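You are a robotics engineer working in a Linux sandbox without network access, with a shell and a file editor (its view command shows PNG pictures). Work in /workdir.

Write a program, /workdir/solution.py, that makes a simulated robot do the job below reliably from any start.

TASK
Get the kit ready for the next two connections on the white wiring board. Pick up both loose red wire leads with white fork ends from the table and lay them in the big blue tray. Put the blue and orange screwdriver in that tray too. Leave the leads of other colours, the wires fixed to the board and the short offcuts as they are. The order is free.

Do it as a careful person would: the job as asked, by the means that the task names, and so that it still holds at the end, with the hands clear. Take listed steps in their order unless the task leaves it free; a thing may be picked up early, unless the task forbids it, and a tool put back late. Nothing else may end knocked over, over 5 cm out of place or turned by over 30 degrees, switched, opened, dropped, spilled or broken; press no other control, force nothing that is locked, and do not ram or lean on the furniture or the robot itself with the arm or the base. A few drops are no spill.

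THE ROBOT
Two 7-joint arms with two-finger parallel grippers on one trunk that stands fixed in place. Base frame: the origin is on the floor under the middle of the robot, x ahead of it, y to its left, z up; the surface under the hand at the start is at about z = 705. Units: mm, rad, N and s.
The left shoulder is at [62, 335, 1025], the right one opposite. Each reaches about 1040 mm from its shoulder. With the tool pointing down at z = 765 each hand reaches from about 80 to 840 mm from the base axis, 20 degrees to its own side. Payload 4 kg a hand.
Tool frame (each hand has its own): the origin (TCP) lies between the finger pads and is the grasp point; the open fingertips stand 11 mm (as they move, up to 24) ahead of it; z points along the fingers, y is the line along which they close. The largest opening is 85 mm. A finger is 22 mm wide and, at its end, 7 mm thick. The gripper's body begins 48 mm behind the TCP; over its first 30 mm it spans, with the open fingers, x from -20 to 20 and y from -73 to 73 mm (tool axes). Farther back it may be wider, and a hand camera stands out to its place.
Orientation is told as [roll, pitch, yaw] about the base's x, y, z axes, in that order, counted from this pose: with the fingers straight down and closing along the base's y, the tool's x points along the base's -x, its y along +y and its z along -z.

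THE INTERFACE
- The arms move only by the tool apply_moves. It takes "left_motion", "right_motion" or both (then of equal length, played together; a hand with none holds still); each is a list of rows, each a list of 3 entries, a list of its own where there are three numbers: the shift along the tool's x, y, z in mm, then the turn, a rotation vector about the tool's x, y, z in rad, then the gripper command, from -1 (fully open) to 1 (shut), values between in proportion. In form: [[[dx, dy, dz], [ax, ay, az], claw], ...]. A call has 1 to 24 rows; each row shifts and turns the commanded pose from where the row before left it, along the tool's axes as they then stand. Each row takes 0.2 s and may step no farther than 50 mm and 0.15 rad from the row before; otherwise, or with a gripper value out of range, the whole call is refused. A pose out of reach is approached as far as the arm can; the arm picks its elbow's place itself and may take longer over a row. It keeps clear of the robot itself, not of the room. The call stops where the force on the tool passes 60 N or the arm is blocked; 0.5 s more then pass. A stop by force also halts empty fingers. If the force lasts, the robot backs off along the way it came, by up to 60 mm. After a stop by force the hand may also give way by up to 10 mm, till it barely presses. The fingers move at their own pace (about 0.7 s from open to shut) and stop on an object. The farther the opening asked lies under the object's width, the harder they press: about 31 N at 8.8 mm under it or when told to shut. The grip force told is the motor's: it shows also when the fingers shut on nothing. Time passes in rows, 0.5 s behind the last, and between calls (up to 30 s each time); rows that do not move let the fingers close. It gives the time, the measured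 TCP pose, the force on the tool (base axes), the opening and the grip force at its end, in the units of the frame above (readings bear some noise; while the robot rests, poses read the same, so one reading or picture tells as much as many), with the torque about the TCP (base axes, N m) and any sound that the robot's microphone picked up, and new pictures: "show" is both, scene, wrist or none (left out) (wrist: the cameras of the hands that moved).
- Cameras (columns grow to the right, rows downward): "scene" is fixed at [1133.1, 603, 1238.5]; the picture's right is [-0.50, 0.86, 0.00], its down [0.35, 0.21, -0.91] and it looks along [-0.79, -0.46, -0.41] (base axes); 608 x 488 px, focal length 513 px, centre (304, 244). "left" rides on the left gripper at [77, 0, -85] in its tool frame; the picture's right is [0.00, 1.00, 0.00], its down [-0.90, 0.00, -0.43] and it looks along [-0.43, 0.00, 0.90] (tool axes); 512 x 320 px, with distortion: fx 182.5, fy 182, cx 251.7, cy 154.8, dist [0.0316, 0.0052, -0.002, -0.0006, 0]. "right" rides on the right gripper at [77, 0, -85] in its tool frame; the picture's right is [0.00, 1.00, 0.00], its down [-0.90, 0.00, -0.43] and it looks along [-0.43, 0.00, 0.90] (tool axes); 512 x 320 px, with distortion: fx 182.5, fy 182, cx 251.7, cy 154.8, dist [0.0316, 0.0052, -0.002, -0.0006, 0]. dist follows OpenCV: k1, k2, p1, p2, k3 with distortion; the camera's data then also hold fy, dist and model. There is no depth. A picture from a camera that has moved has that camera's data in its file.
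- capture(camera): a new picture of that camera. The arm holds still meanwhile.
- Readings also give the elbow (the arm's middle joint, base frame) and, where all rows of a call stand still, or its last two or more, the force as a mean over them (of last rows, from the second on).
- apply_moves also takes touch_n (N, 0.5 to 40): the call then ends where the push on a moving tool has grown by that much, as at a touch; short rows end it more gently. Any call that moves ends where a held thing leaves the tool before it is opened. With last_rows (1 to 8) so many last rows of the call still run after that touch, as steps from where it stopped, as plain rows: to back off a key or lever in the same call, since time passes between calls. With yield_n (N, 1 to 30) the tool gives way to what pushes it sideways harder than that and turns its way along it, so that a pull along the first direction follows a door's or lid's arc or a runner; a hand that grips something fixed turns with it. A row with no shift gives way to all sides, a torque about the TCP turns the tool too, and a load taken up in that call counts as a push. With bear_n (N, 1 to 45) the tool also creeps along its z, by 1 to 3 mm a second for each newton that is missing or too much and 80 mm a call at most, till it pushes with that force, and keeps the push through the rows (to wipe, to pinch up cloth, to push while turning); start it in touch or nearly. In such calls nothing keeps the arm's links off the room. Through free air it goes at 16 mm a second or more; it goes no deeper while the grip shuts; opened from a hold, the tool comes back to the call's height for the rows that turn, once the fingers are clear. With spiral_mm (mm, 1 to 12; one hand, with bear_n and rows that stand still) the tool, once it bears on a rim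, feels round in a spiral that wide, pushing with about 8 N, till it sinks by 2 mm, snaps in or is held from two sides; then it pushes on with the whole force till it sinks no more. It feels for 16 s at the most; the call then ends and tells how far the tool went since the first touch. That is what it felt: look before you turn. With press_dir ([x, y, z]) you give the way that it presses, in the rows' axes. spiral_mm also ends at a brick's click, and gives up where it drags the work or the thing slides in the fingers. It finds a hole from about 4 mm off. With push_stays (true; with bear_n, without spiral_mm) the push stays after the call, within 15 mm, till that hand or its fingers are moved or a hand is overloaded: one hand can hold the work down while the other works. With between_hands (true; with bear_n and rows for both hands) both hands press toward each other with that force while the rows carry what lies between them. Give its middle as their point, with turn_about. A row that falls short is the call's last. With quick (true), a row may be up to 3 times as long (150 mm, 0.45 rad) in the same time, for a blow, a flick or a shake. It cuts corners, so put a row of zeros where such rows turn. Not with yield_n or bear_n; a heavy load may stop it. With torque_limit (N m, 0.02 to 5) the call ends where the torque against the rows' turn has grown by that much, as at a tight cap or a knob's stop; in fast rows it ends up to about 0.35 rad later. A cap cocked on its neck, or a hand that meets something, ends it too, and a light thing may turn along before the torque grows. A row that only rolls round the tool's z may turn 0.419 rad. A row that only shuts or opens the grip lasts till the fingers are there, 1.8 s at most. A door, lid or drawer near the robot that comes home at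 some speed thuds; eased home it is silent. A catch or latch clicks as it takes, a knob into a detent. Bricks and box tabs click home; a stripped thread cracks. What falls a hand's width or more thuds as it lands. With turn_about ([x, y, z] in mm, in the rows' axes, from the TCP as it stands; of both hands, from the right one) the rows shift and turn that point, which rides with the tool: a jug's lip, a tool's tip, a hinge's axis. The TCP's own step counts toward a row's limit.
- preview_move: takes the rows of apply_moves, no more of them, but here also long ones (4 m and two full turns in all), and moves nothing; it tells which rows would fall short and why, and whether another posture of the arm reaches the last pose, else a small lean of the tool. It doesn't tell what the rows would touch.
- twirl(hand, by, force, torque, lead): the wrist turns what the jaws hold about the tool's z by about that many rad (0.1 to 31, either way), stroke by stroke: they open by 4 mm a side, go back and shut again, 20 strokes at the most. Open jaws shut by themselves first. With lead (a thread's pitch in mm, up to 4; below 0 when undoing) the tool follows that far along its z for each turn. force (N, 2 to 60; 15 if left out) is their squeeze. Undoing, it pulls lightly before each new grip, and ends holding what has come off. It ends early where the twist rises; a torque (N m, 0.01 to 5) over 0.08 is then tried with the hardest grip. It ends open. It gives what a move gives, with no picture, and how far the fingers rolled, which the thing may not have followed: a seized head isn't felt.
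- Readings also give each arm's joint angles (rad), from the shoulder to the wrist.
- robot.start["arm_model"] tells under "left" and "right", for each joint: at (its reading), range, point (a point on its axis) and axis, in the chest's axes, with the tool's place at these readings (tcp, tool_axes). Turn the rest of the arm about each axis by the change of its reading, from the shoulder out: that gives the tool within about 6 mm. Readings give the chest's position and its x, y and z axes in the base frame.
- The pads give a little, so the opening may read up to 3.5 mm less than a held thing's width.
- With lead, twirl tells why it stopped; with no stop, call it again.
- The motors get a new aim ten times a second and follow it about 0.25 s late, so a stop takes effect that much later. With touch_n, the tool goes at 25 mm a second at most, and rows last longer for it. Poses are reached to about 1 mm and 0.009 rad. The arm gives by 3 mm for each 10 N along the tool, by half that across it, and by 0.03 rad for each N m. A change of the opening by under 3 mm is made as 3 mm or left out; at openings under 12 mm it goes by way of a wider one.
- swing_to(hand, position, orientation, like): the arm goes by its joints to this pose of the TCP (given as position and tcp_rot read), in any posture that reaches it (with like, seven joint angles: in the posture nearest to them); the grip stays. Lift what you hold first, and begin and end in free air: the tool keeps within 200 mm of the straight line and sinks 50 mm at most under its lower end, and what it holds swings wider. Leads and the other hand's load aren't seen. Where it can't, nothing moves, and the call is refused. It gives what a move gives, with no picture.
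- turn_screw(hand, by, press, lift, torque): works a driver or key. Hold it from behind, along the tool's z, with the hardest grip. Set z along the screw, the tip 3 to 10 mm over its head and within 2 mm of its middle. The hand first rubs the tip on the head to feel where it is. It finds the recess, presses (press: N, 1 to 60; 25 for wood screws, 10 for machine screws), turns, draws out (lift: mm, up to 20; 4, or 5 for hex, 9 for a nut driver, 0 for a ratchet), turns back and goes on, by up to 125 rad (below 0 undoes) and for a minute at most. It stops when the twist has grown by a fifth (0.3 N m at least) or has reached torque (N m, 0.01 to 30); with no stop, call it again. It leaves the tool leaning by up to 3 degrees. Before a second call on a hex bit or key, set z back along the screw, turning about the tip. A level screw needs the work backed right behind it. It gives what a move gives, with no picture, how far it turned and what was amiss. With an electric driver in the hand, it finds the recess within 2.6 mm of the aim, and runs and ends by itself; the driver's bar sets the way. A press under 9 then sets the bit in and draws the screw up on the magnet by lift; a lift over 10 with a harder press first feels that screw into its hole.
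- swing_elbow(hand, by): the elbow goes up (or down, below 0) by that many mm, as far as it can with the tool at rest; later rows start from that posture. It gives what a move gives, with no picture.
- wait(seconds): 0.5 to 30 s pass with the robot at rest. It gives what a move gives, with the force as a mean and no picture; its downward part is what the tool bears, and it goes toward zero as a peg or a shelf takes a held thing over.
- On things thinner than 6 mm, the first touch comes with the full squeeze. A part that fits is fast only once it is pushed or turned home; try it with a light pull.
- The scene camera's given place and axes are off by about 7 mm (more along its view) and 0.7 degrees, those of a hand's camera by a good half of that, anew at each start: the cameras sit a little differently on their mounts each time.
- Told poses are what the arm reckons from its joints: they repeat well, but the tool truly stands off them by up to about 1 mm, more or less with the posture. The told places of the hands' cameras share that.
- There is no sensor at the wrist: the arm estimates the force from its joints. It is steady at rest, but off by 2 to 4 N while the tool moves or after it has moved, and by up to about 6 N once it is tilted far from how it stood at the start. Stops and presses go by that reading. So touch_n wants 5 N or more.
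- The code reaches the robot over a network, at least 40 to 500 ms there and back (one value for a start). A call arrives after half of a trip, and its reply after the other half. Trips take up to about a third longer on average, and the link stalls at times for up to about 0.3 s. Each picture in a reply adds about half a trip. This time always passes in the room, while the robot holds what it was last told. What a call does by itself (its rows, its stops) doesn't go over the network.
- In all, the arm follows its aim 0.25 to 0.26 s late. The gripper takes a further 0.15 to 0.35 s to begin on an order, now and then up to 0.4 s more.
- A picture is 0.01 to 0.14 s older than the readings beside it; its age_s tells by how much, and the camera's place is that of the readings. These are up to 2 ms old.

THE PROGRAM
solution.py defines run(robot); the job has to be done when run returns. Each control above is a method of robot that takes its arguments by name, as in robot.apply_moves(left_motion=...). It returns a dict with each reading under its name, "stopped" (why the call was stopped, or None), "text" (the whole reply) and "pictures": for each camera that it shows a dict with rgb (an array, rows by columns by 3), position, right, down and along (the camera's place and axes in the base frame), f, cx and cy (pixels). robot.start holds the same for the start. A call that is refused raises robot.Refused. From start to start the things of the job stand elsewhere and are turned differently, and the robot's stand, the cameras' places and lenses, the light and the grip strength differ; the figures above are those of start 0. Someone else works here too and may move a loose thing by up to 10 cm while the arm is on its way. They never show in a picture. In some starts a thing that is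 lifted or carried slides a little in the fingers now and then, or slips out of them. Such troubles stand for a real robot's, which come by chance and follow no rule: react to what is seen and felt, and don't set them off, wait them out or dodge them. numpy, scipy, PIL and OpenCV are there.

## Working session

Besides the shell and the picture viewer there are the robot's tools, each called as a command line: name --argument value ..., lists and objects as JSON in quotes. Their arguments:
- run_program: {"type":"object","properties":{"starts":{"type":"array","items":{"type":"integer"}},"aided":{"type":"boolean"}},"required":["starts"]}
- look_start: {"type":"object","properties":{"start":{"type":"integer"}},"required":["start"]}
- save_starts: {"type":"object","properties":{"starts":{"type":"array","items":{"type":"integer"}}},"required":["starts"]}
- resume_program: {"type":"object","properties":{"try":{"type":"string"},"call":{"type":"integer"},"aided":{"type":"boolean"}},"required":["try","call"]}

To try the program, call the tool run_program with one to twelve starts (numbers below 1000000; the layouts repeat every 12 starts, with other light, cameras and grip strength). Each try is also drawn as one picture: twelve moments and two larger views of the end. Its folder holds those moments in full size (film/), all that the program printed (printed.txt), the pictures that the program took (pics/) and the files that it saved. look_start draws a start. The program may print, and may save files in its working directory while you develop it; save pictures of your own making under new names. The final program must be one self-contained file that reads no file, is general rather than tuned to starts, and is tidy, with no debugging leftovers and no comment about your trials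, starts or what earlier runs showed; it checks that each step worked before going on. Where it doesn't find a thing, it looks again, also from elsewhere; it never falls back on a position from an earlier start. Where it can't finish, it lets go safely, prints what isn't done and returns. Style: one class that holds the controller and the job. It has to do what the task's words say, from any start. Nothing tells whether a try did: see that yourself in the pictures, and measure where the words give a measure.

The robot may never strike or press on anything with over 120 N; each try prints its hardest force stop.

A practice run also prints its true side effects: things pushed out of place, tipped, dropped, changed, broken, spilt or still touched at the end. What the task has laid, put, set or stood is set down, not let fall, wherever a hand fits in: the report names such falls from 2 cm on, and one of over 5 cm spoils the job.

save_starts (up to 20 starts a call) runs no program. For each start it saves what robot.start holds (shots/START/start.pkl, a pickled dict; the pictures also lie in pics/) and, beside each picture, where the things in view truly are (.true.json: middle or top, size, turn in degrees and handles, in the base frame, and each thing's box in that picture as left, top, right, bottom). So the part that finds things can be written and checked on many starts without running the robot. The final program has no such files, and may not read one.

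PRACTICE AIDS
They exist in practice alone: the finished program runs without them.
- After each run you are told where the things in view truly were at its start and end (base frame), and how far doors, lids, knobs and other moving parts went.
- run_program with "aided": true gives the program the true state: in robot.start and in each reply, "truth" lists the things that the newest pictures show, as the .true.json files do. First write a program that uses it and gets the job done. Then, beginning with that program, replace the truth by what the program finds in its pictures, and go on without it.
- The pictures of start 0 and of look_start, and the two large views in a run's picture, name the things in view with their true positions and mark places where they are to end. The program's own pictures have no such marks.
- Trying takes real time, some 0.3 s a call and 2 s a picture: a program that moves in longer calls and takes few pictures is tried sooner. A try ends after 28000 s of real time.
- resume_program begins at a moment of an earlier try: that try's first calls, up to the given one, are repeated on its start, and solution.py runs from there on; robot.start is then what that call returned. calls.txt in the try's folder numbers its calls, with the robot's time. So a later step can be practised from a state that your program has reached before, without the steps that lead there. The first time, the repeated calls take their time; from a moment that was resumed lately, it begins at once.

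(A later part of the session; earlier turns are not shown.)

View /workdir/v/scene0.png

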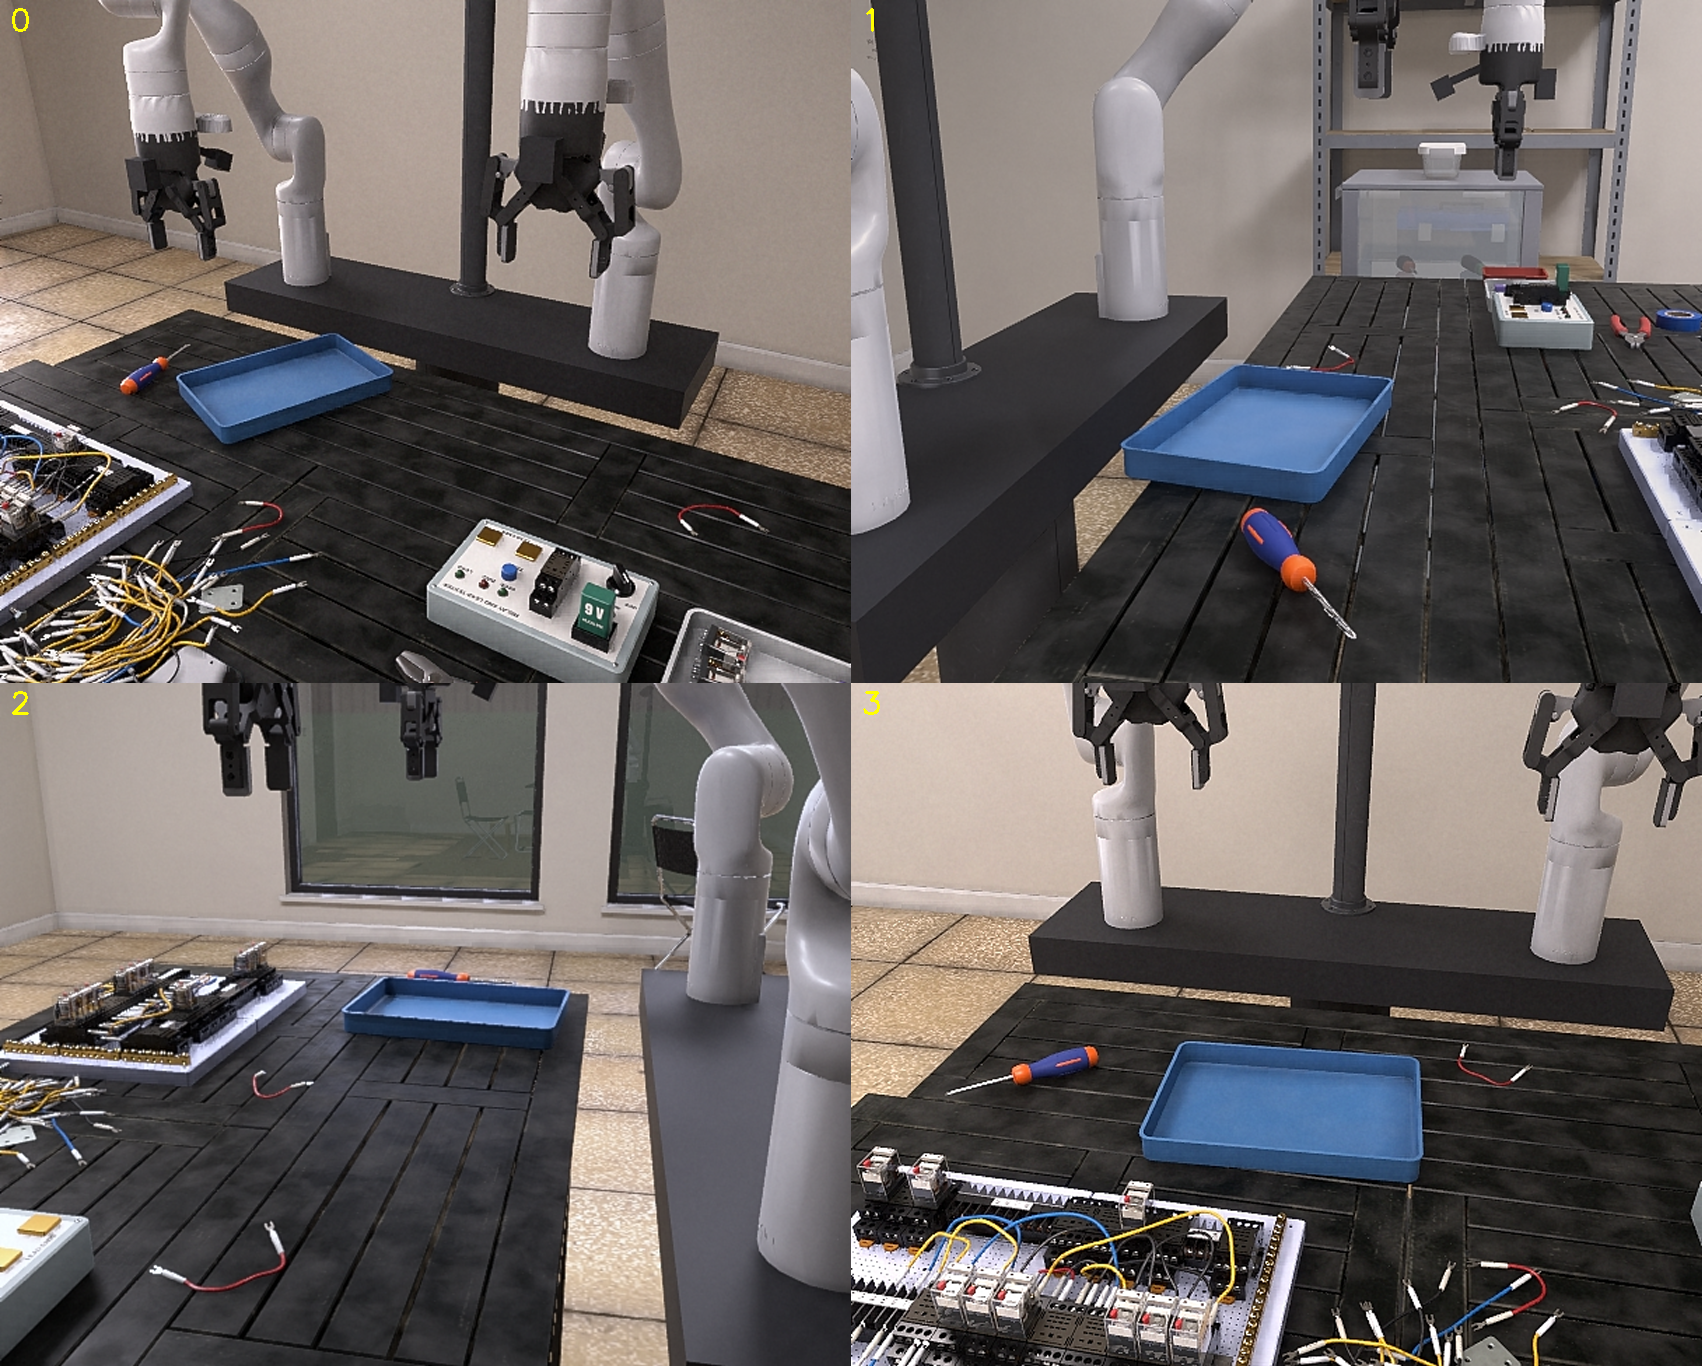

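View /workdir/v/scene1.png

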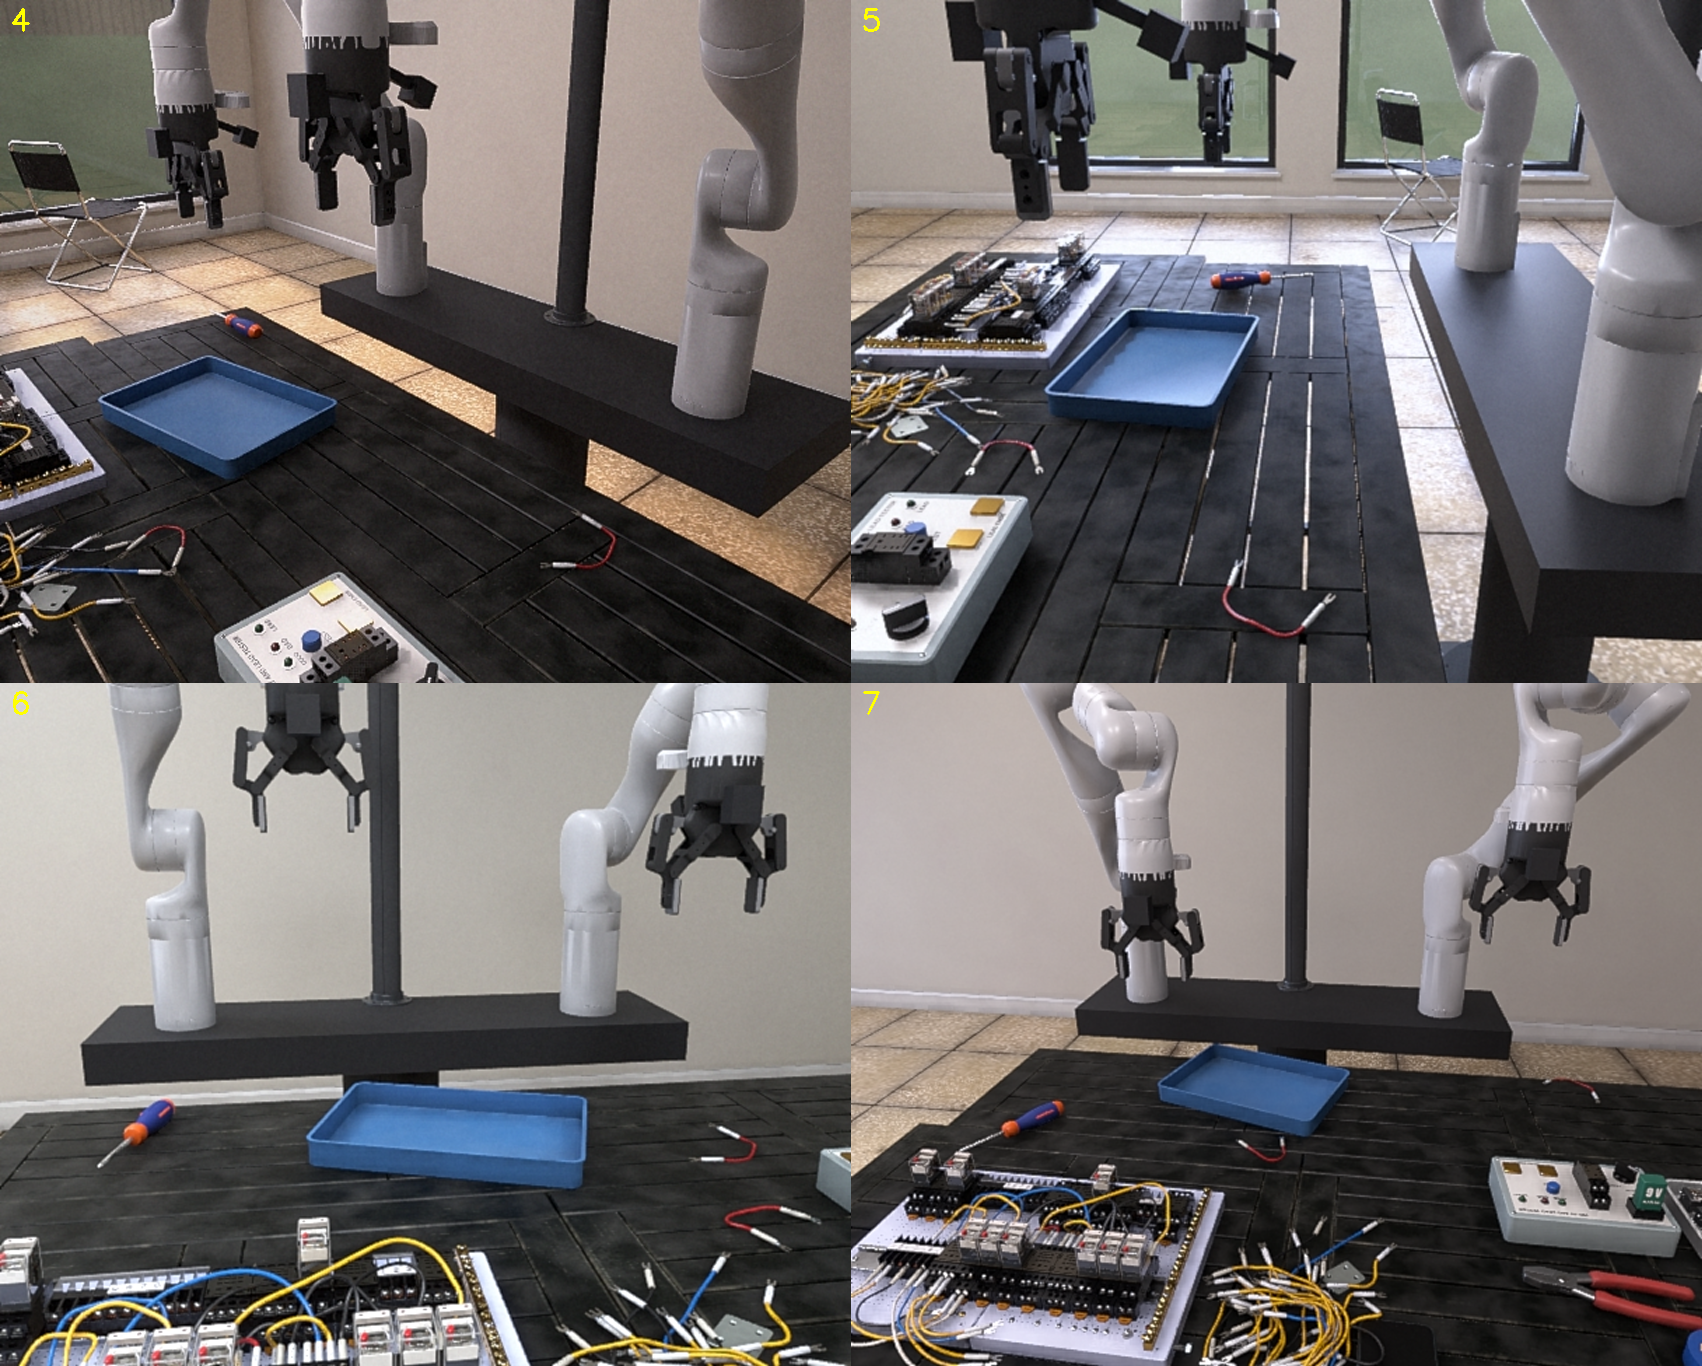

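View /workdir/v/scene2.png

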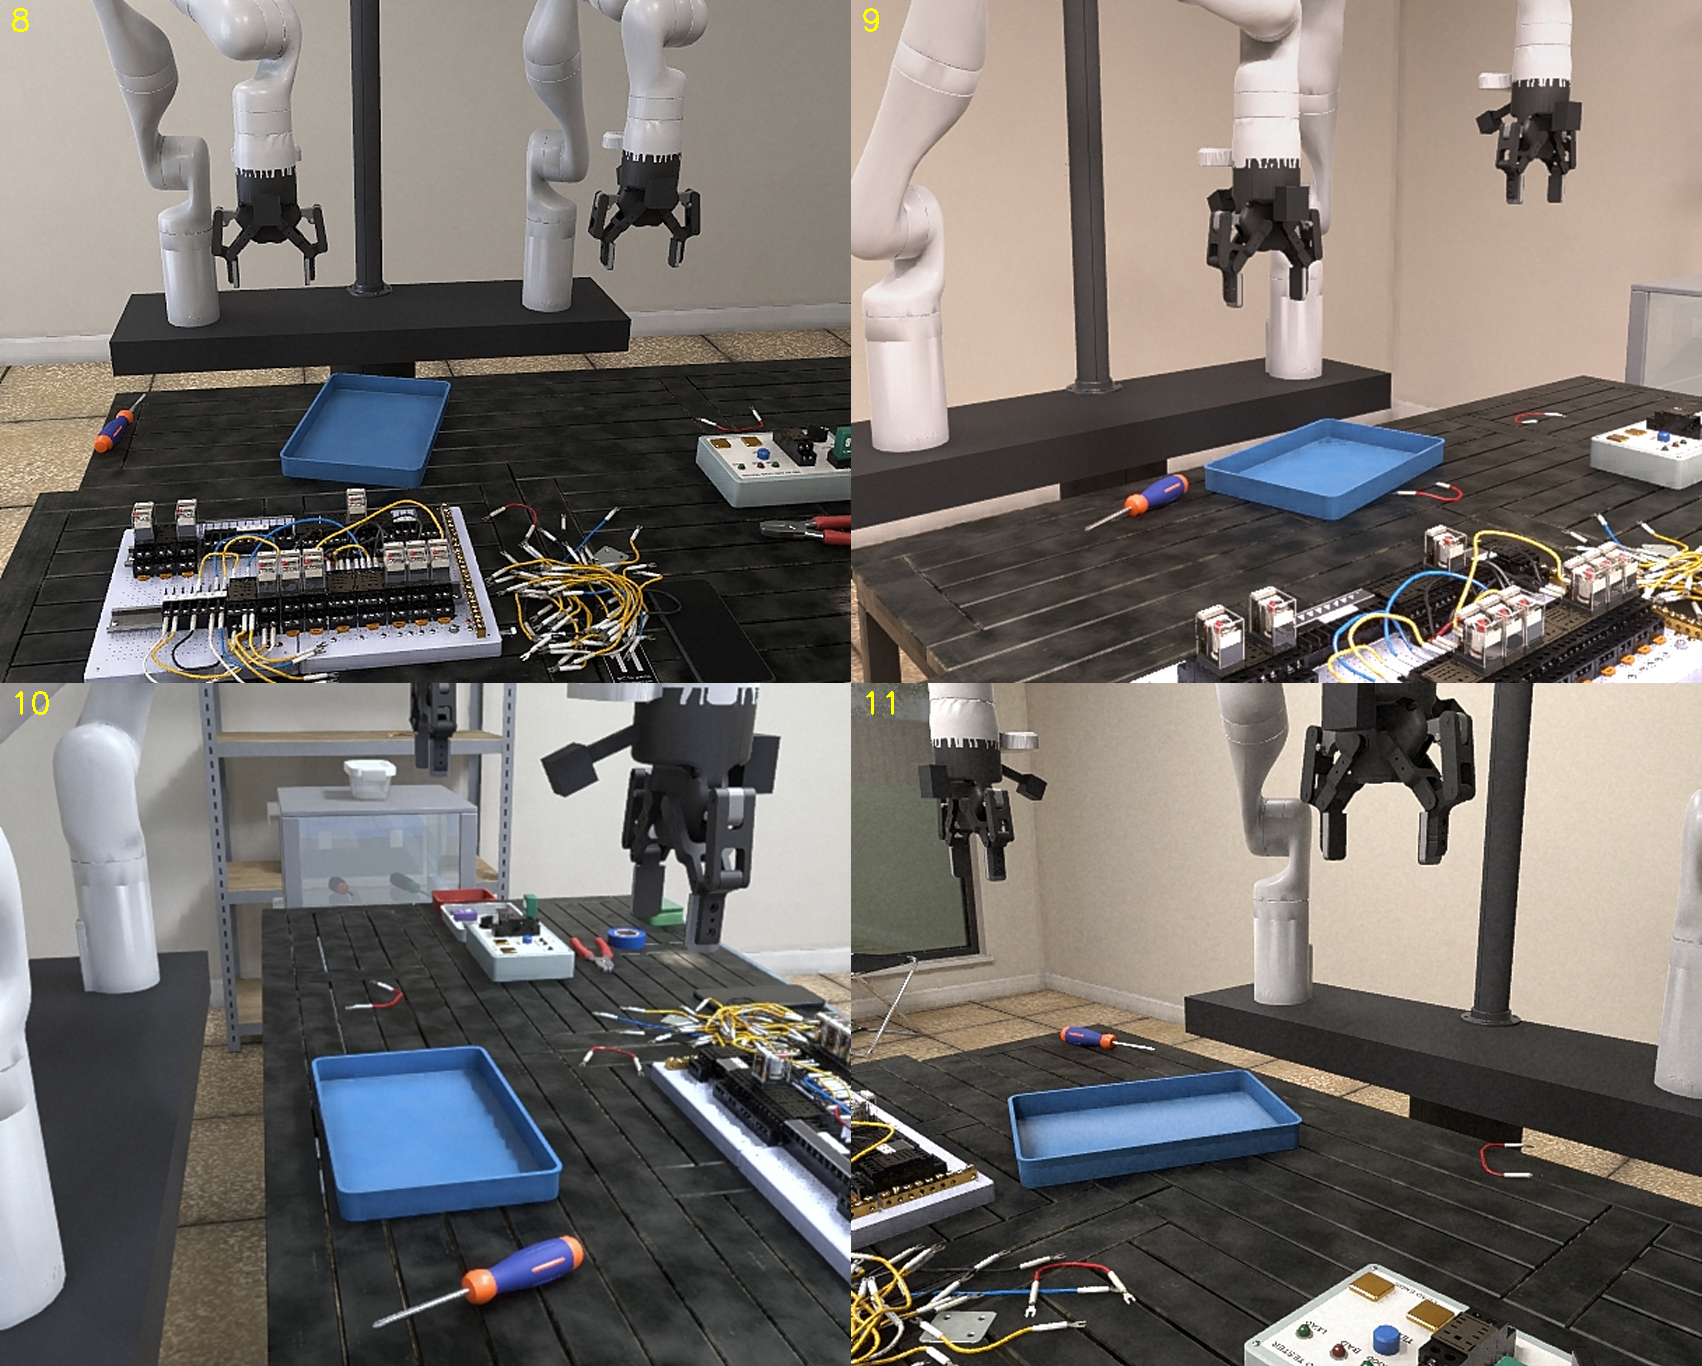

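```bash
cd /workdir; python3 -c "
import pickle,json,numpy as np
for s in range(20):
    d=pickle.load(open(f'shots/{s}/start.pkl','rb'))
    print(s,d['left_position'],d['right_position'],d['chest position'],d['pictures']['scene']['position'],d['pictures']['scene']['f'],d['pictures']['scene']['rgb'].shape,d['pictures']['left']['f'],d['pictures']['left']['rgb'].shape, np.round(d['pictures']['left']['position']-d['left_position'],1))
    seen=set()
    for c in ('scene','left','right'):
        for t in json.load(open(f'shots/{s}/pics/000_{c}.true.json'))['things']:
            k=(t['name'],tuple(t['centre']))
            if k in seen: continue
            seen.add(k)
            if t['name'] in('fork lead','lead tray','cross-head screwdriver','test button','plug-in relay') : print('    ',t['name'],t['centre'],t.get('size'),t.get('yaw'),t.get('tilt'),t.get('foot_top_z'))
    print('    ',{k[0] for k in seen}-{'fork lead','lead tray','cross-head screwdriver','test button','plug-in relay','board wire','right brass pad','left brass pad','short clear terminal cover','yellow wire length','blue wire length','black wire length','tester relay base','sixth rear relay base'})
"
```

```text
0 [503.3, 373.5, 1024.1] [527.5, -130.7, 965.0] [-0.1, -0.0, 1024.8] [1133.1  603.  1238.5] 512.7 (488, 608, 3) 182.5 (320, 512, 3) [-77.5  -0.7  86.1]
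     fork lead [649.0, 108.0, 709.0] [24.0, 24.0, 12.0] 110.0 11 [701.0, 717.0]
     lead tray [407.0, -83.0, 720.0] [280.0, 190.0, 30.0] 157.0 0 [705.0, 735.0]
     fork lead [372.0, 556.0, 708.0] [27.0, 34.0, 7.0] -129.0 9 [701.0, 714.0]
     cross-head screwdriver [467.0, -303.0, 719.0] [175.0, 29.0, 29.0] -165.0 0 [705.0, 734.0]
     plug-in relay [735.0, -133.0, 767.0] [22.0, 28.0, 42.0] 90.0 0 [746.0, 788.0]
     test button [641.0, 407.0, 752.0] None None None None
     set()
1 [566.4, 301.7, 952.0] [435.6, -147.5, 1048.4] [-0.1, -0.1, 1024.8] [ 492.3 -878.8 1024.7] 637.1 (488, 608, 3) 182.5 (320, 512, 3) [-77.7  -0.9  85.6]
     fork lead [665.0, 105.0, 709.0] [24.0, 24.0, 12.0] 38.0 11 [701.0, 717.0]
     lead tray [328.0, -34.0, 720.0] [280.0, 190.0, 30.0] 80.0 0 [705.0, 735.0]
     fork lead [355.0, 213.0, 708.0] [27.0, 34.0, 7.0] -24.0 9 [701.0, 714.0]
     cross-head screwdriver [402.0, -323.0, 719.0] [175.0, 29.0, 29.0] -57.0 0 [705.0, 734.0]
     test button [641.0, 407.0, 752.0] None None None None
     {'tester dial', 'red wire length', 'relay tester', 'nine volt battery', 'battery holder'}
2 [509.6, 187.9, 1044.5] [469.7, -274.4, 1040.2] [-0.1, 0.2, 1024.7] [ 225.8  893.3 1071.8] 627.9 (488, 608, 3) 182.5 (320, 512, 3) [-80.8  -0.8  84.4]
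     fork lead [568.0, 54.0, 709.0] [24.0, 24.0, 12.0] 70.0 11 [701.0, 717.0]
     lead tray [413.0, -258.0, 720.0] [280.0, 190.0, 30.0] 176.0 0 [705.0, 735.0]
     fork lead [477.0, 400.0, 708.0] [27.0, 34.0, 7.0] 143.0 9 [701.0, 714.0]
     cross-head screwdriver [438.0, -422.0, 719.0] [175.0, 29.0, 29.0] -180.0 0 [705.0, 734.0]
     plug-in relay [735.0, -271.0, 767.0] [22.0, 28.0, 42.0] 90.0 0 [746.0, 788.0]
     plug-in relay [735.0, -318.0, 767.0] [22.0, 28.0, 42.0] 90.0 0 [746.0, 788.0]
     {'long clear terminal cover', 'red wire length'}
3 [471.2, 270.4, 1051.1] [435.4, -148.9, 1055.0] [0.1, -0.1, 1024.8] [1206.6  121.9 1230.9] 583.1 (488, 608, 3) 182.5 (320, 512, 3) [-77.8  -1.   85.7]
     fork lead [689.0, 243.0, 709.0] [24.0, 24.0, 12.0] 93.0 11 [701.0, 717.0]
     lead tray [495.0, 0.0, 720.0] [280.0, 190.0, 30.0] -86.0 0 [705.0, 735.0]
     fork lead [355.0, 194.0, 708.0] [27.0, 34.0, 7.0] -25.0 9 [701.0, 714.0]
     cross-head screwdriver [490.0, -312.0, 719.0] [175.0, 29.0, 29.0] -50.0 0 [705.0, 734.0]
     test button [641.0, 457.0, 752.0] None None None None
     plug-in relay [735.0, -83.0, 767.0] [22.0, 28.0, 42.0] 90.0 0 [746.0, 788.0]
     {'long clear terminal cover', 'red wire length'}
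4 [512.7, 181.1, 1044.9] [496.9, -220.3, 969.6] [-0.1, -0.1, 1024.9] [ 908.7  759.  1181. ] 522.6 (488, 608, 3) 182.5 (320, 512, 3) [-77.7  -1.   85.6]
     fork lead [705.0, 82.0, 709.0] [24.0, 24.0, 12.0] -155.0 10 [700.0, 717.0]
     lead tray [547.0, -121.0, 720.0] [280.0, 190.0, 30.0] -77.0 0 [705.0, 735.0]
     fork lead [395.0, 409.0, 708.0] [27.0, 34.0, 7.0] 120.0 9 [701.0, 714.0]
     cross-head screwdriver [368.0, -437.0, 719.0] [175.0, 29.0, 29.0] -86.0 0 [705.0, 734.0]
     plug-in relay [785.0, -183.0, 767.0] [22.0, 28.0, 42.0] 90.0 0 [746.0, 788.0]
     {'fourth rear relay base', 'seventh rear relay base', 'fifth rear relay base', 'long clear terminal cover'}
5 [516.4, 417.2, 1012.9] [458.4, -35.7, 968.7] [-0.1, -0.0, 1024.7] [ 336.1  957.2 1120.7] 575.1 (488, 608, 3) 182.5 (320, 512, 3) [-77.9  -0.6  85.5]
     fork lead [662.0, 247.0, 709.0] [24.0, 24.0, 12.0] -86.0 11 [701.0, 717.0]
     lead tray [523.0, 46.0, 720.0] [280.0, 190.0, 30.0] -97.0 0 [705.0, 735.0]
     fork lead [390.0, 476.0, 708.0] [27.0, 34.0, 7.0] 66.0 9 [701.0, 714.0]
     cross-head screwdriver [421.0, -301.0, 719.0] [175.0, 29.0, 29.0] -162.0 0 [705.0, 734.0]
     test button [641.0, 457.0, 752.0] None None None None
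     plug-in relay [735.0, -83.0, 767.0] [22.0, 28.0, 42.0] 90.0 0 [746.0, 788.0]
     {'tester dial', 'red wire length', 'relay tester', 'nine volt battery', 'battery holder'}
6 [512.3, 300.5, 966.2] [441.3, -127.8, 1051.0] [-0.1, 0.0, 1024.8] [1327.  -129.1 1057.9] 568.1 (488, 608, 3) 182.5 (320, 512, 3) [-78.1  -0.9  85.5]
     fork lead [728.0, 237.0, 709.0] [24.0, 24.0, 12.0] -144.0 11 [701.0, 717.0]
     lead tray [508.0, 22.0, 720.0] [280.0, 190.0, 30.0] -110.0 0 [705.0, 735.0]
     fork lead [595.0, 315.0, 708.0] [27.0, 34.0, 7.0] 61.0 9 [701.0, 714.0]
     cross-head screwdriver [468.0, -326.0, 719.0] [175.0, 29.0, 29.0] -12.0 0 [705.0, 734.0]
     test button [741.0, 407.0, 752.0] None None None None
     {'red wire length', 'relay tester', 'tester dial'}
7 [505.1, 371.5, 1021.8] [524.1, -143.4, 954.1] [0.0, -0.1, 1024.9] [1366.9  159.5 1233.8] 448.8 (488, 608, 3) 182.5 (320, 512, 3) [-77.9  -0.9  85.4]
     fork lead [604.0, 51.0, 709.0] [24.0, 24.0, 12.0] 15.0 11 [701.0, 717.0]
     lead tray [418.0, -15.0, 720.0] [280.0, 190.0, 30.0] 73.0 0 [705.0, 735.0]
     fork lead [317.0, 559.0, 708.0] [27.0, 34.0, 7.0] 162.0 9 [701.0, 714.0]
     cross-head screwdriver [609.0, -362.0, 719.0] [175.0, 29.0, 29.0] -31.0 0 [705.0, 734.0]
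     plug-in relay [785.0, -133.0, 767.0] [22.0, 28.0, 42.0] 90.0 0 [746.0, 788.0]
     test button [691.0, 407.0, 752.0] None None None None
     {'tester dial', 'red wire length'}
8 [536.3, 324.4, 975.4] [515.6, -171.7, 962.3] [-0.1, -0.2, 1024.8] [1710.3 -138.  1345.6] 670.4 (488, 608, 3) 182.5 (320, 512, 3) [-77.6  -1.1  85.5]
     fork lead [712.0, 127.0, 709.0] [24.0, 24.0, 12.0] 122.0 11 [701.0, 717.0]
     lead tray [485.0, -41.0, 720.0] [280.0, 190.0, 30.0] 163.0 0 [705.0, 735.0]
     fork lead [535.0, 492.0, 708.0] [27.0, 34.0, 7.0] 16.0 9 [701.0, 714.0]
     cross-head screwdriver [418.0, -402.0, 719.0] [175.0, 29.0, 29.0] 167.0 0 [705.0, 734.0]
     test button [691.0, 457.0, 752.0] None None None None
     plug-in relay [785.0, -83.0, 767.0] [22.0, 28.0, 42.0] 90.0 0 [746.0, 788.0]
     plug-in relay [785.0, -271.0, 767.0] [22.0, 28.0, 42.0] 90.0 0 [746.0, 788.0]
     {'long clear terminal cover', 'red wire length', 'relay tester', 'tester dial'}
9 [508.7, 366.3, 1055.9] [456.5, -57.9, 951.6] [0.0, 0.0, 1024.7] [1256.  -717.7 1077.6] 670.4 (488, 608, 3) 182.5 (320, 512, 3) [-77.8  -0.6  85.7]
     fork lead [581.0, 127.0, 709.0] [24.0, 24.0, 12.0] -5.0 11 [701.0, 717.0]
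     lead tray [426.0, 70.0, 720.0] [280.0, 190.0, 30.0] 104.0 0 [705.0, 735.0]
     fork lead [414.0, 519.0, 708.0] [27.0, 34.0, 7.0] -160.0 9 [701.0, 714.0]
     cross-head screwdriver [398.0, -198.0, 719.0] [175.0, 29.0, 29.0] -69.0 0 [705.0, 734.0]
     test button [691.0, 407.0, 752.0] None None None None
     {'nine volt battery', 'tester dial', 'red wire length'}
10 [441.7, 128.7, 1039.8] [533.0, -305.2, 974.0] [0.1, 0.1, 1024.6] [ 255.  -862.3 1126.7] 647.1 (488, 608, 3) 182.5 (320, 512, 3) [-77.8  -0.8  85.6]
     fork lead [642.0, 74.0, 709.0] [24.0, 24.0, 12.0] 57.0 11 [701.0, 717.0]
     lead tray [394.0, -94.0, 720.0] [280.0, 190.0, 30.0] 91.0 0 [705.0, 735.0]
     fork lead [409.0, 285.0, 708.0] [27.0, 34.0, 7.0] -19.0 9 [701.0, 714.0]
     cross-head screwdriver [393.0, -352.0, 719.0] [175.0, 29.0, 29.0] -160.0 0 [705.0, 734.0]
     plug-in relay [735.0, -321.0, 767.0] [22.0, 28.0, 42.0] 90.0 0 [746.0, 788.0]
     plug-in relay [735.0, -368.0, 767.0] [22.0, 28.0, 42.0] 90.0 0 [746.0, 788.0]
     plug-in relay [735.0, -133.0, 767.0] [22.0, 28.0, 42.0] 90.0 0 [746.0, 788.0]
     {'first rear relay base', 'second rear relay base', 'long clear terminal cover', 'fourth rear relay base', 'third rear relay base'}
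11 [504.7, 201.6, 1015.8] [559.4, -365.8, 977.5] [0.2, -0.0, 1024.7] [1017.7  595.1 1033.1] 569.1 (488, 608, 3) 182.5 (320, 512, 3) [-78.2  -0.6  85.4]
     fork lead [750.0, 94.0, 709.0] [24.0, 24.0, 12.0] -123.0 11 [701.0, 717.0]
     lead tray [529.0, -77.0, 720.0] [280.0, 190.0, 30.0] 155.0 0 [705.0, 735.0]
     fork lead [318.0, 214.0, 710.0] [27.0, 34.0, 7.0] -49.0 9 [703.0, 716.0]
     cross-head screwdriver [375.0, -382.0, 719.0] [175.0, 29.0, 29.0] 105.0 0 [705.0, 734.0]
     plug-in relay [785.0, -371.0, 767.0] [22.0, 28.0, 42.0] 90.0 0 [746.0, 788.0]
     plug-in relay [785.0, -418.0, 767.0] [22.0, 28.0, 42.0] 90.0 0 [746.0, 788.0]
     {'first rear relay base', 'second rear relay base', 'red wire length', 'long clear terminal cover', 'third rear relay base'}
12 [517.3, 355.2, 1039.4] [533.3, -102.8, 968.5] [-0.1, 0.1, 1024.9] [1133.4  614.  1222.1] 514.4 (488, 608, 3) 182.5 (320, 512, 3) [-77.6  -0.6  85.9]
     fork lead [649.0, 108.0, 709.0] [24.0, 24.0, 12.0] 110.0 11 [701.0, 717.0]
     lead tray [407.0, -83.0, 720.0] [280.0, 190.0, 30.0] 157.0 0 [705.0, 735.0]
     fork lead [372.0, 556.0, 708.0] [27.0, 34.0, 7.0] -129.0 9 [701.0, 714.0]
     cross-head screwdriver [467.0, -303.0, 719.0] [175.0, 29.0, 29.0] -165.0 0 [705.0, 734.0]
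     plug-in relay [735.0, -133.0, 767.0] [22.0, 28.0, 42.0] 90.0 0 [746.0, 788.0]
     {'seventh rear relay base'}
13 [565.3, 269.3, 966.8] [495.7, -223.3, 1011.8] [0.2, -0.0, 1024.9] [ 762.8  663.3 1053.1] 578.5 (488, 608, 3) 182.5 (320, 512, 3) [-77.2  -0.6  84.9]
     fork lead [665.0, 105.0, 709.0] [24.0, 24.0, 12.0] 38.0 11 [701.0, 717.0]
     lead tray [328.0, -34.0, 720.0] [280.0, 190.0, 30.0] 80.0 0 [705.0, 735.0]
     fork lead [355.0, 213.0, 708.0] [27.0, 34.0, 7.0] -24.0 9 [701.0, 714.0]
     cross-head screwdriver [402.0, -323.0, 719.0] [175.0, 29.0, 29.0] -57.0 0 [705.0, 734.0]
     test button [641.0, 407.0, 752.0] None None None None
     {'nine volt battery', 'red wire length', 'relay tester', 'tester dial'}
14 [522.2, 151.1, 1033.7] [552.4, -296.6, 949.0] [-0.0, -0.0, 1024.8] [1229.9  246.1 1139.4] 487.6 (488, 608, 3) 182.5 (320, 512, 3) [-77.8  -0.8  85.4]
     fork lead [568.0, 54.0, 709.0] [24.0, 24.0, 12.0] 70.0 11 [701.0, 717.0]
     lead tray [413.0, -258.0, 720.0] [280.0, 190.0, 30.0] 176.0 0 [705.0, 735.0]
     fork lead [477.0, 400.0, 708.0] [27.0, 34.0, 7.0] 143.0 9 [701.0, 714.0]
     cross-head screwdriver [437.0, -422.0, 719.0] [175.0, 29.0, 29.0] -180.0 0 [705.0, 734.0]
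     plug-in relay [735.0, -318.0, 767.0] [22.0, 28.0, 42.0] 90.0 0 [746.0, 788.0]
     plug-in relay [735.0, -271.0, 767.0] [22.0, 28.0, 42.0] 90.0 0 [746.0, 788.0]
     {'long clear terminal cover', 'first rear relay base', 'third rear relay base', 'second rear relay base'}
15 [502.7, 206.7, 994.7] [444.1, -117.0, 1043.1] [-0.0, -0.2, 1024.8] [1242.4  -85.7 1204.6] 536.7 (488, 608, 3) 182.5 (320, 512, 3) [-77.7  -0.6  85.7]
     fork lead [689.0, 243.0, 709.0] [24.0, 24.0, 12.0] 93.0 11 [701.0, 717.0]
     lead tray [495.0, 0.0, 720.0] [280.0, 190.0, 30.0] -86.0 0 [705.0, 735.0]
     fork lead [355.0, 194.0, 708.0] [27.0, 34.0, 7.0] -25.0 9 [701.0, 714.0]
     cross-head screwdriver [490.0, -312.0, 719.0] [175.0, 29.0, 29.0] -50.0 0 [705.0, 734.0]
     {'red wire length'}
16 [503.5, 203.8, 1030.7] [547.8, -303.2, 954.4] [-0.0, 0.1, 1024.8] [1312.9 -319.2 1210.5] 544.6 (488, 608, 3) 182.5 (320, 512, 3) [-77.7  -0.9  85.9]
     fork lead [705.0, 82.0, 709.0] [24.0, 24.0, 12.0] -155.0 10 [700.0, 717.0]
     lead tray [547.0, -121.0, 720.0] [280.0, 190.0, 30.0] -77.0 0 [705.0, 735.0]
     fork lead [395.0, 409.0, 708.0] [27.0, 34.0, 7.0] 120.0 9 [701.0, 714.0]
     cross-head screwdriver [368.0, -437.0, 719.0] [175.0, 29.0, 29.0] -86.0 0 [705.0, 734.0]
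     plug-in relay [785.0, -371.0, 767.0] [22.0, 28.0, 42.0] 90.0 0 [746.0, 788.0]
     plug-in relay [785.0, -418.0, 767.0] [22.0, 28.0, 42.0] 90.0 0 [746.0, 788.0]
     plug-in relay [785.0, -183.0, 767.0] [22.0, 28.0, 42.0] 90.0 0 [746.0, 788.0]
     {'long clear terminal cover', 'fourth rear relay base', 'third rear relay base', 'second rear relay base'}
17 [579.7, 476.2, 974.5] [375.0, -32.1, 1052.7] [0.0, 0.1, 1024.8] [ 434.9  938.7 1190.2] 552.7 (488, 608, 3) 182.5 (320, 512, 3) [-77.8  -0.8  85.6]
     fork lead [662.0, 247.0, 709.0] [24.0, 24.0, 12.0] -86.0 11 [701.0, 717.0]
     lead tray [523.0, 46.0, 720.0] [280.0, 190.0, 30.0] -97.0 0 [705.0, 735.0]
     fork lead [390.0, 476.0, 708.0] [27.0, 34.0, 7.0] 66.0 9 [701.0, 714.0]
     cross-head screwdriver [421.0, -301.0, 719.0] [175.0, 29.0, 29.0] -162.0 0 [705.0, 734.0]
     test button [641.0, 457.0, 752.0] None None None None
     plug-in relay [596.0, 650.0, 718.0] [22.0, 28.0, 42.0] 98.0 90 [707.0, 728.0]
     plug-in relay [633.0, 652.0, 718.0] [22.0, 28.0, 42.0] 99.0 90 [707.0, 728.0]
     plug-in relay [674.0, 648.0, 718.0] [22.0, 28.0, 42.0] 99.0 90 [707.0, 728.0]
     {'tester dial', 'relay tester', 'nine volt battery', 'battery holder', 'pliers'}
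18 [471.8, 268.5, 1051.1] [522.5, -152.7, 965.6] [-0.2, -0.1, 1024.7] [ 870.4 -777.1 1081.3] 519.1 (488, 608, 3) 182.5 (320, 512, 3) [-77.6  -0.9  85.8]
     fork lead [728.0, 237.0, 709.0] [24.0, 24.0, 12.0] -144.0 11 [701.0, 717.0]
     lead tray [508.0, 22.0, 720.0] [280.0, 190.0, 30.0] -110.0 0 [705.0, 735.0]
     fork lead [595.0, 315.0, 708.0] [27.0, 34.0, 7.0] 61.0 9 [701.0, 714.0]
     cross-head screwdriver [468.0, -326.0, 719.0] [175.0, 29.0, 29.0] -12.0 0 [705.0, 734.0]
     plug-in relay [835.0, -133.0, 767.0] [22.0, 28.0, 42.0] 90.0 0 [746.0, 788.0]
     {'red wire length', 'long clear terminal cover', 'seventh rear relay base', 'fourth rear relay base', 'fifth rear relay base'}
19 [478.8, 255.7, 1044.8] [521.3, -152.8, 1034.9] [0.1, 0.1, 1024.9] [ 930.2  941.7 1125.3] 488.7 (488, 608, 3) 182.5 (320, 512, 3) [-77.3  -0.6  85.8]
     lead tray [418.0, -15.0, 720.0] [280.0, 190.0, 30.0] 73.0 0 [705.0, 735.0]
     fork lead [317.0, 559.0, 708.0] [27.0, 34.0, 7.0] 162.0 9 [701.0, 714.0]
     cross-head screwdriver [609.0, -362.0, 719.0] [175.0, 29.0, 29.0] -31.0 0 [705.0, 734.0]
     plug-in relay [785.0, -133.0, 767.0] [22.0, 28.0, 42.0] 90.0 0 [746.0, 788.0]
     test button [691.0, 407.0, 752.0] None None None None
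     {'red wire length', 'long clear terminal cover', 'seventh rear relay base', 'fourth rear relay base', 'fifth rear relay base'}
```

```bash
cd /workdir; python3 -c "
import pickle,numpy as np,cv2
rows=[]
for s in range(0,12,2):
    r=[]
    for t in (s,s+1):
        d=pickle.load(open(f'shots/{t}/start.pkl','rb'))
        for c in ('right','left'):
            im=d['pictures'][c]['rgb'][:,:,::-1].copy()
            cv2.putText(im,str(t),(10,30),0,1,(0,255,255),2)
            r.append(im)
    rows.append(np.hstack(r))
cv2.imwrite('v/wrist.png',np.vstack(rows))
for t in range(20):
    d=pickle.load(open(f'shots/{t}/start.pkl','rb'))
    for c in ('left','right'):
        p=d['pictures'][c];print(t,c,p['f'],p['fy'],p['cx'],p['cy'],p['dist'],p['along'],np.round(p['position']-d[c+'_position'],1),d[c+'_tcp_rot'])
"
```

```text
0 left 182.5 182.0 251.7 154.8 [ 0.0316  0.0052 -0.002  -0.0006  0.    ] [ 0.4262  0.0021 -0.9046] [-77.5  -0.7  86.1] [0.0, 0.002, 0.0]
0 right 182.5 182.0 251.7 154.8 [ 0.0316  0.0052 -0.002  -0.0006  0.    ] [ 0.4284  0.0019 -0.9036] [-77.3   0.7  83.7] [0.0, -0.002, 0.0]
1 left 182.5 182.0 251.7 154.8 [ 0.0316  0.0052 -0.002  -0.0006  0.    ] [ 4.314e-01 -7.000e-04 -9.022e-01] [-77.7  -0.9  85.6] [0.0, -0.002, 0.0]
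1 right 182.5 182.0 251.7 154.8 [ 0.0316  0.0052 -0.002  -0.0006  0.    ] [ 4.311e-01  5.000e-04 -9.023e-01] [-77.4   0.8  83.7] [0.0, 0.0, 0.0]
2 left 182.5 182.0 251.7 154.8 [ 0.0316  0.0052 -0.002  -0.0006  0.    ] [ 4.289e-01 -5.000e-04 -9.034e-01] [-80.8  -0.8  84.4] [-0.002, 0.002, 0.002]
2 right 182.5 182.0 251.7 154.8 [ 0.0316  0.0052 -0.002  -0.0006  0.    ] [ 4.316e-01  2.000e-04 -9.021e-01] [-77.8   1.1  83.8] [0.0, -0.002, 0.0]
3 left 182.5 182.0 251.7 154.8 [ 0.0316  0.0052 -0.002  -0.0006  0.    ] [ 0.4305  0.0011 -0.9026] [-77.8  -1.   85.7] [0.002, 0.0, 0.0]
3 right 182.5 182.0 251.7 154.8 [ 0.0316  0.0052 -0.002  -0.0006  0.    ] [ 4.308e-01 -8.000e-04 -9.025e-01] [-77.5   1.   83.7] [0.0, 0.0, -0.002]
4 left 182.5 182.0 251.7 154.8 [ 0.0316  0.0052 -0.002  -0.0006  0.    ] [ 0.4306  0.0014 -0.9025] [-77.7  -1.   85.6] [-0.002, 0.0, 0.003]
4 right 182.5 182.0 251.7 154.8 [ 0.0316  0.0052 -0.002  -0.0006  0.    ] [ 4.304e-01  3.000e-04 -9.026e-01] [-77.3   1.   83.8] [0.0, 0.0, 0.0]
5 left 182.5 182.0 251.7 154.8 [ 0.0316  0.0052 -0.002  -0.0006  0.    ] [ 4.315e-01  2.000e-04 -9.021e-01] [-77.9  -0.6  85.5] [0.0, 0.0, 0.0]
5 right 182.5 182.0 251.7 154.8 [ 0.0316  0.0052 -0.002  -0.0006  0.    ] [ 0.4311  0.0016 -0.9024] [-77.4   0.7  84.1] [0.002, 0.0, 0.0]
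6 left 182.5 182.0 251.7 154.8 [ 0.0316  0.0052 -0.002  -0.0006  0.    ] [ 4.304e-01  6.000e-04 -9.026e-01] [-78.1  -0.9  85.5] [0.0, -0.001, 0.002]
6 right 182.5 182.0 251.7 154.8 [ 0.0316  0.0052 -0.002  -0.0006  0.    ] [ 0.4297  0.0024 -0.903 ] [-77.1   0.8  83.7] [0.002, 0.0, 0.002]
7 left 182.5 182.0 251.7 154.8 [ 0.0316  0.0052 -0.002  -0.0006  0.    ] [ 4.302e-01  1.000e-04 -9.028e-01] [-77.9  -0.9  85.4] [0.0, 0.0, 0.0]
7 right 182.5 182.0 251.7 154.8 [ 0.0316  0.0052 -0.002  -0.0006  0.    ] [ 4.299e-01 -6.000e-04 -9.028e-01] [-77.3   1.1  83.9] [0.0, 0.0, 0.0]
8 left 182.5 182.0 251.7 154.8 [ 0.0316  0.0052 -0.002  -0.0006  0.    ] [ 0.4305  0.0017 -0.9026] [-77.6  -1.1  85.5] [0.002, 0.0, 0.0]
8 right 182.5 182.0 251.7 154.8 [ 0.0316  0.0052 -0.002  -0.0006  0.    ] [ 4.302e-01  5.000e-04 -9.027e-01] [-77.2   1.1  83.9] [0.0, 0.0, 0.0]
9 left 182.5 182.0 251.7 154.8 [ 0.0316  0.0052 -0.002  -0.0006  0.    ] [ 0.4318  0.0012 -0.902 ] [-77.8  -0.6  85.7] [0.0, -0.002, 0.0]
9 right 182.5 182.0 251.7 154.8 [ 0.0316  0.0052 -0.002  -0.0006  0.    ] [ 0.4294  0.0014 -0.9031] [-78.1   1.   83.4] [0.002, 0.0, -0.004]
10 left 182.5 182.0 251.7 154.8 [ 0.0316  0.0052 -0.002  -0.0006  0.    ] [ 4.309e-01 -2.000e-04 -9.024e-01] [-77.8  -0.8  85.6] [0.0, 0.0, 0.0]
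10 right 182.5 182.0 251.7 154.8 [ 0.0316  0.0052 -0.002  -0.0006  0.    ] [ 0.4313 -0.002  -0.9022] [-77.3   1.2  83.9] [0.0, -0.002, -0.002]
11 left 182.5 182.0 251.7 154.8 [ 0.0316  0.0052 -0.002  -0.0006  0.    ] [ 0.431  -0.0014 -0.9023] [-78.2  -0.6  85.4] [0.0, 0.0, 0.0]
11 right 182.5 182.0 251.7 154.8 [ 0.0316  0.0052 -0.002  -0.0006  0.    ] [ 4.321e-01  1.000e-04 -9.019e-01] [-77.7   0.7  83.6] [0.002, -0.002, 0.0]
12 left 182.5 182.0 251.7 154.8 [ 0.0316  0.0052 -0.002  -0.0006  0.    ] [ 4.290e-01 -8.000e-04 -9.033e-01] [-77.6  -0.6  85.9] [-0.002, 0.0, 0.002]
12 right 182.5 182.0 251.7 154.8 [ 0.0316  0.0052 -0.002  -0.0006  0.    ] [ 0.4313 -0.0015 -0.9022] [-77.4   1.   83.7] [-0.002, -0.002, 0.0]
13 left 182.5 182.0 251.7 154.8 [ 0.0316  0.0052 -0.002  -0.0006  0.    ] [ 4.308e-01 -7.000e-04 -9.024e-01] [-77.2  -0.6  84.9] [-0.002, 0.002, -0.002]
13 right 182.5 182.0 251.7 154.8 [ 0.0316  0.0052 -0.002  -0.0006  0.    ] [ 0.4301  0.0022 -0.9028] [-77.4   1.1  83.9] [0.002, 0.002, 0.0]
14 left 182.5 182.0 251.7 154.8 [ 0.0316  0.0052 -0.002  -0.0006  0.    ] [ 4.306e-01 -9.000e-04 -9.025e-01] [-77.8  -0.8  85.4] [0.0, 0.0, 0.0]
14 right 182.5 182.0 251.7 154.8 [ 0.0316  0.0052 -0.002  -0.0006  0.    ] [ 0.4299 -0.0014 -0.9029] [-77.3   1.1  83.8] [0.0, 0.0, 0.0]
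15 left 182.5 182.0 251.7 154.8 [ 0.0316  0.0052 -0.002  -0.0006  0.    ] [ 4.304e-01  6.000e-04 -9.026e-01] [-77.7  -0.6  85.7] [0.0, 0.0, 0.0]
15 right 182.5 182.0 251.7 154.8 [ 0.0316  0.0052 -0.002  -0.0006  0.    ] [ 4.302e-01  9.000e-04 -9.028e-01] [-77.4   0.9  84. ] [0.0, 0.0, -0.002]
16 left 182.5 182.0 251.7 154.8 [ 0.0316  0.0052 -0.002  -0.0006  0.    ] [ 4.293e-01 -5.000e-04 -9.031e-01] [-77.7  -0.9  85.9] [0.0, 0.0, 0.0]
16 right 182.5 182.0 251.7 154.8 [ 0.0316  0.0052 -0.002  -0.0006  0.    ] [ 0.4276  0.0026 -0.9039] [-77.1   0.7  83.9] [0.002, 0.002, 0.002]
17 left 182.5 182.0 251.7 154.8 [ 0.0316  0.0052 -0.002  -0.0006  0.    ] [ 4.325e-01 -5.000e-04 -9.016e-01] [-77.8  -0.8  85.6] [-0.002, -0.002, 0.002]
17 right 182.5 182.0 251.7 154.8 [ 0.0316  0.0052 -0.002  -0.0006  0.    ] [ 0.431   0.001  -0.9024] [-77.5   1.3  83.8] [0.0, 0.0, 0.0]
18 left 182.5 182.0 251.7 154.8 [ 0.0316  0.0052 -0.002  -0.0006  0.    ] [ 0.4285  0.0011 -0.9035] [-77.6  -0.9  85.8] [0.0, 0.002, 0.002]
18 right 182.5 182.0 251.7 154.8 [ 0.0316  0.0052 -0.002  -0.0006  0.    ] [ 4.316e-01 -2.000e-04 -9.020e-01] [-77.7   1.   83.4] [0.0, -0.002, 0.0]
19 left 182.5 182.0 251.7 154.8 [ 0.0316  0.0052 -0.002  -0.0006  0.    ] [ 4.254e-01 -9.000e-04 -9.050e-01] [-77.3  -0.6  85.8] [-0.002, 0.005, -0.002]
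19 right 182.5 182.0 251.7 154.8 [ 0.0316  0.0052 -0.002  -0.0006  0.    ] [ 0.4296  0.0013 -0.9031] [-77.4   0.8  83.6] [0.0, 0.0, -0.001]
```

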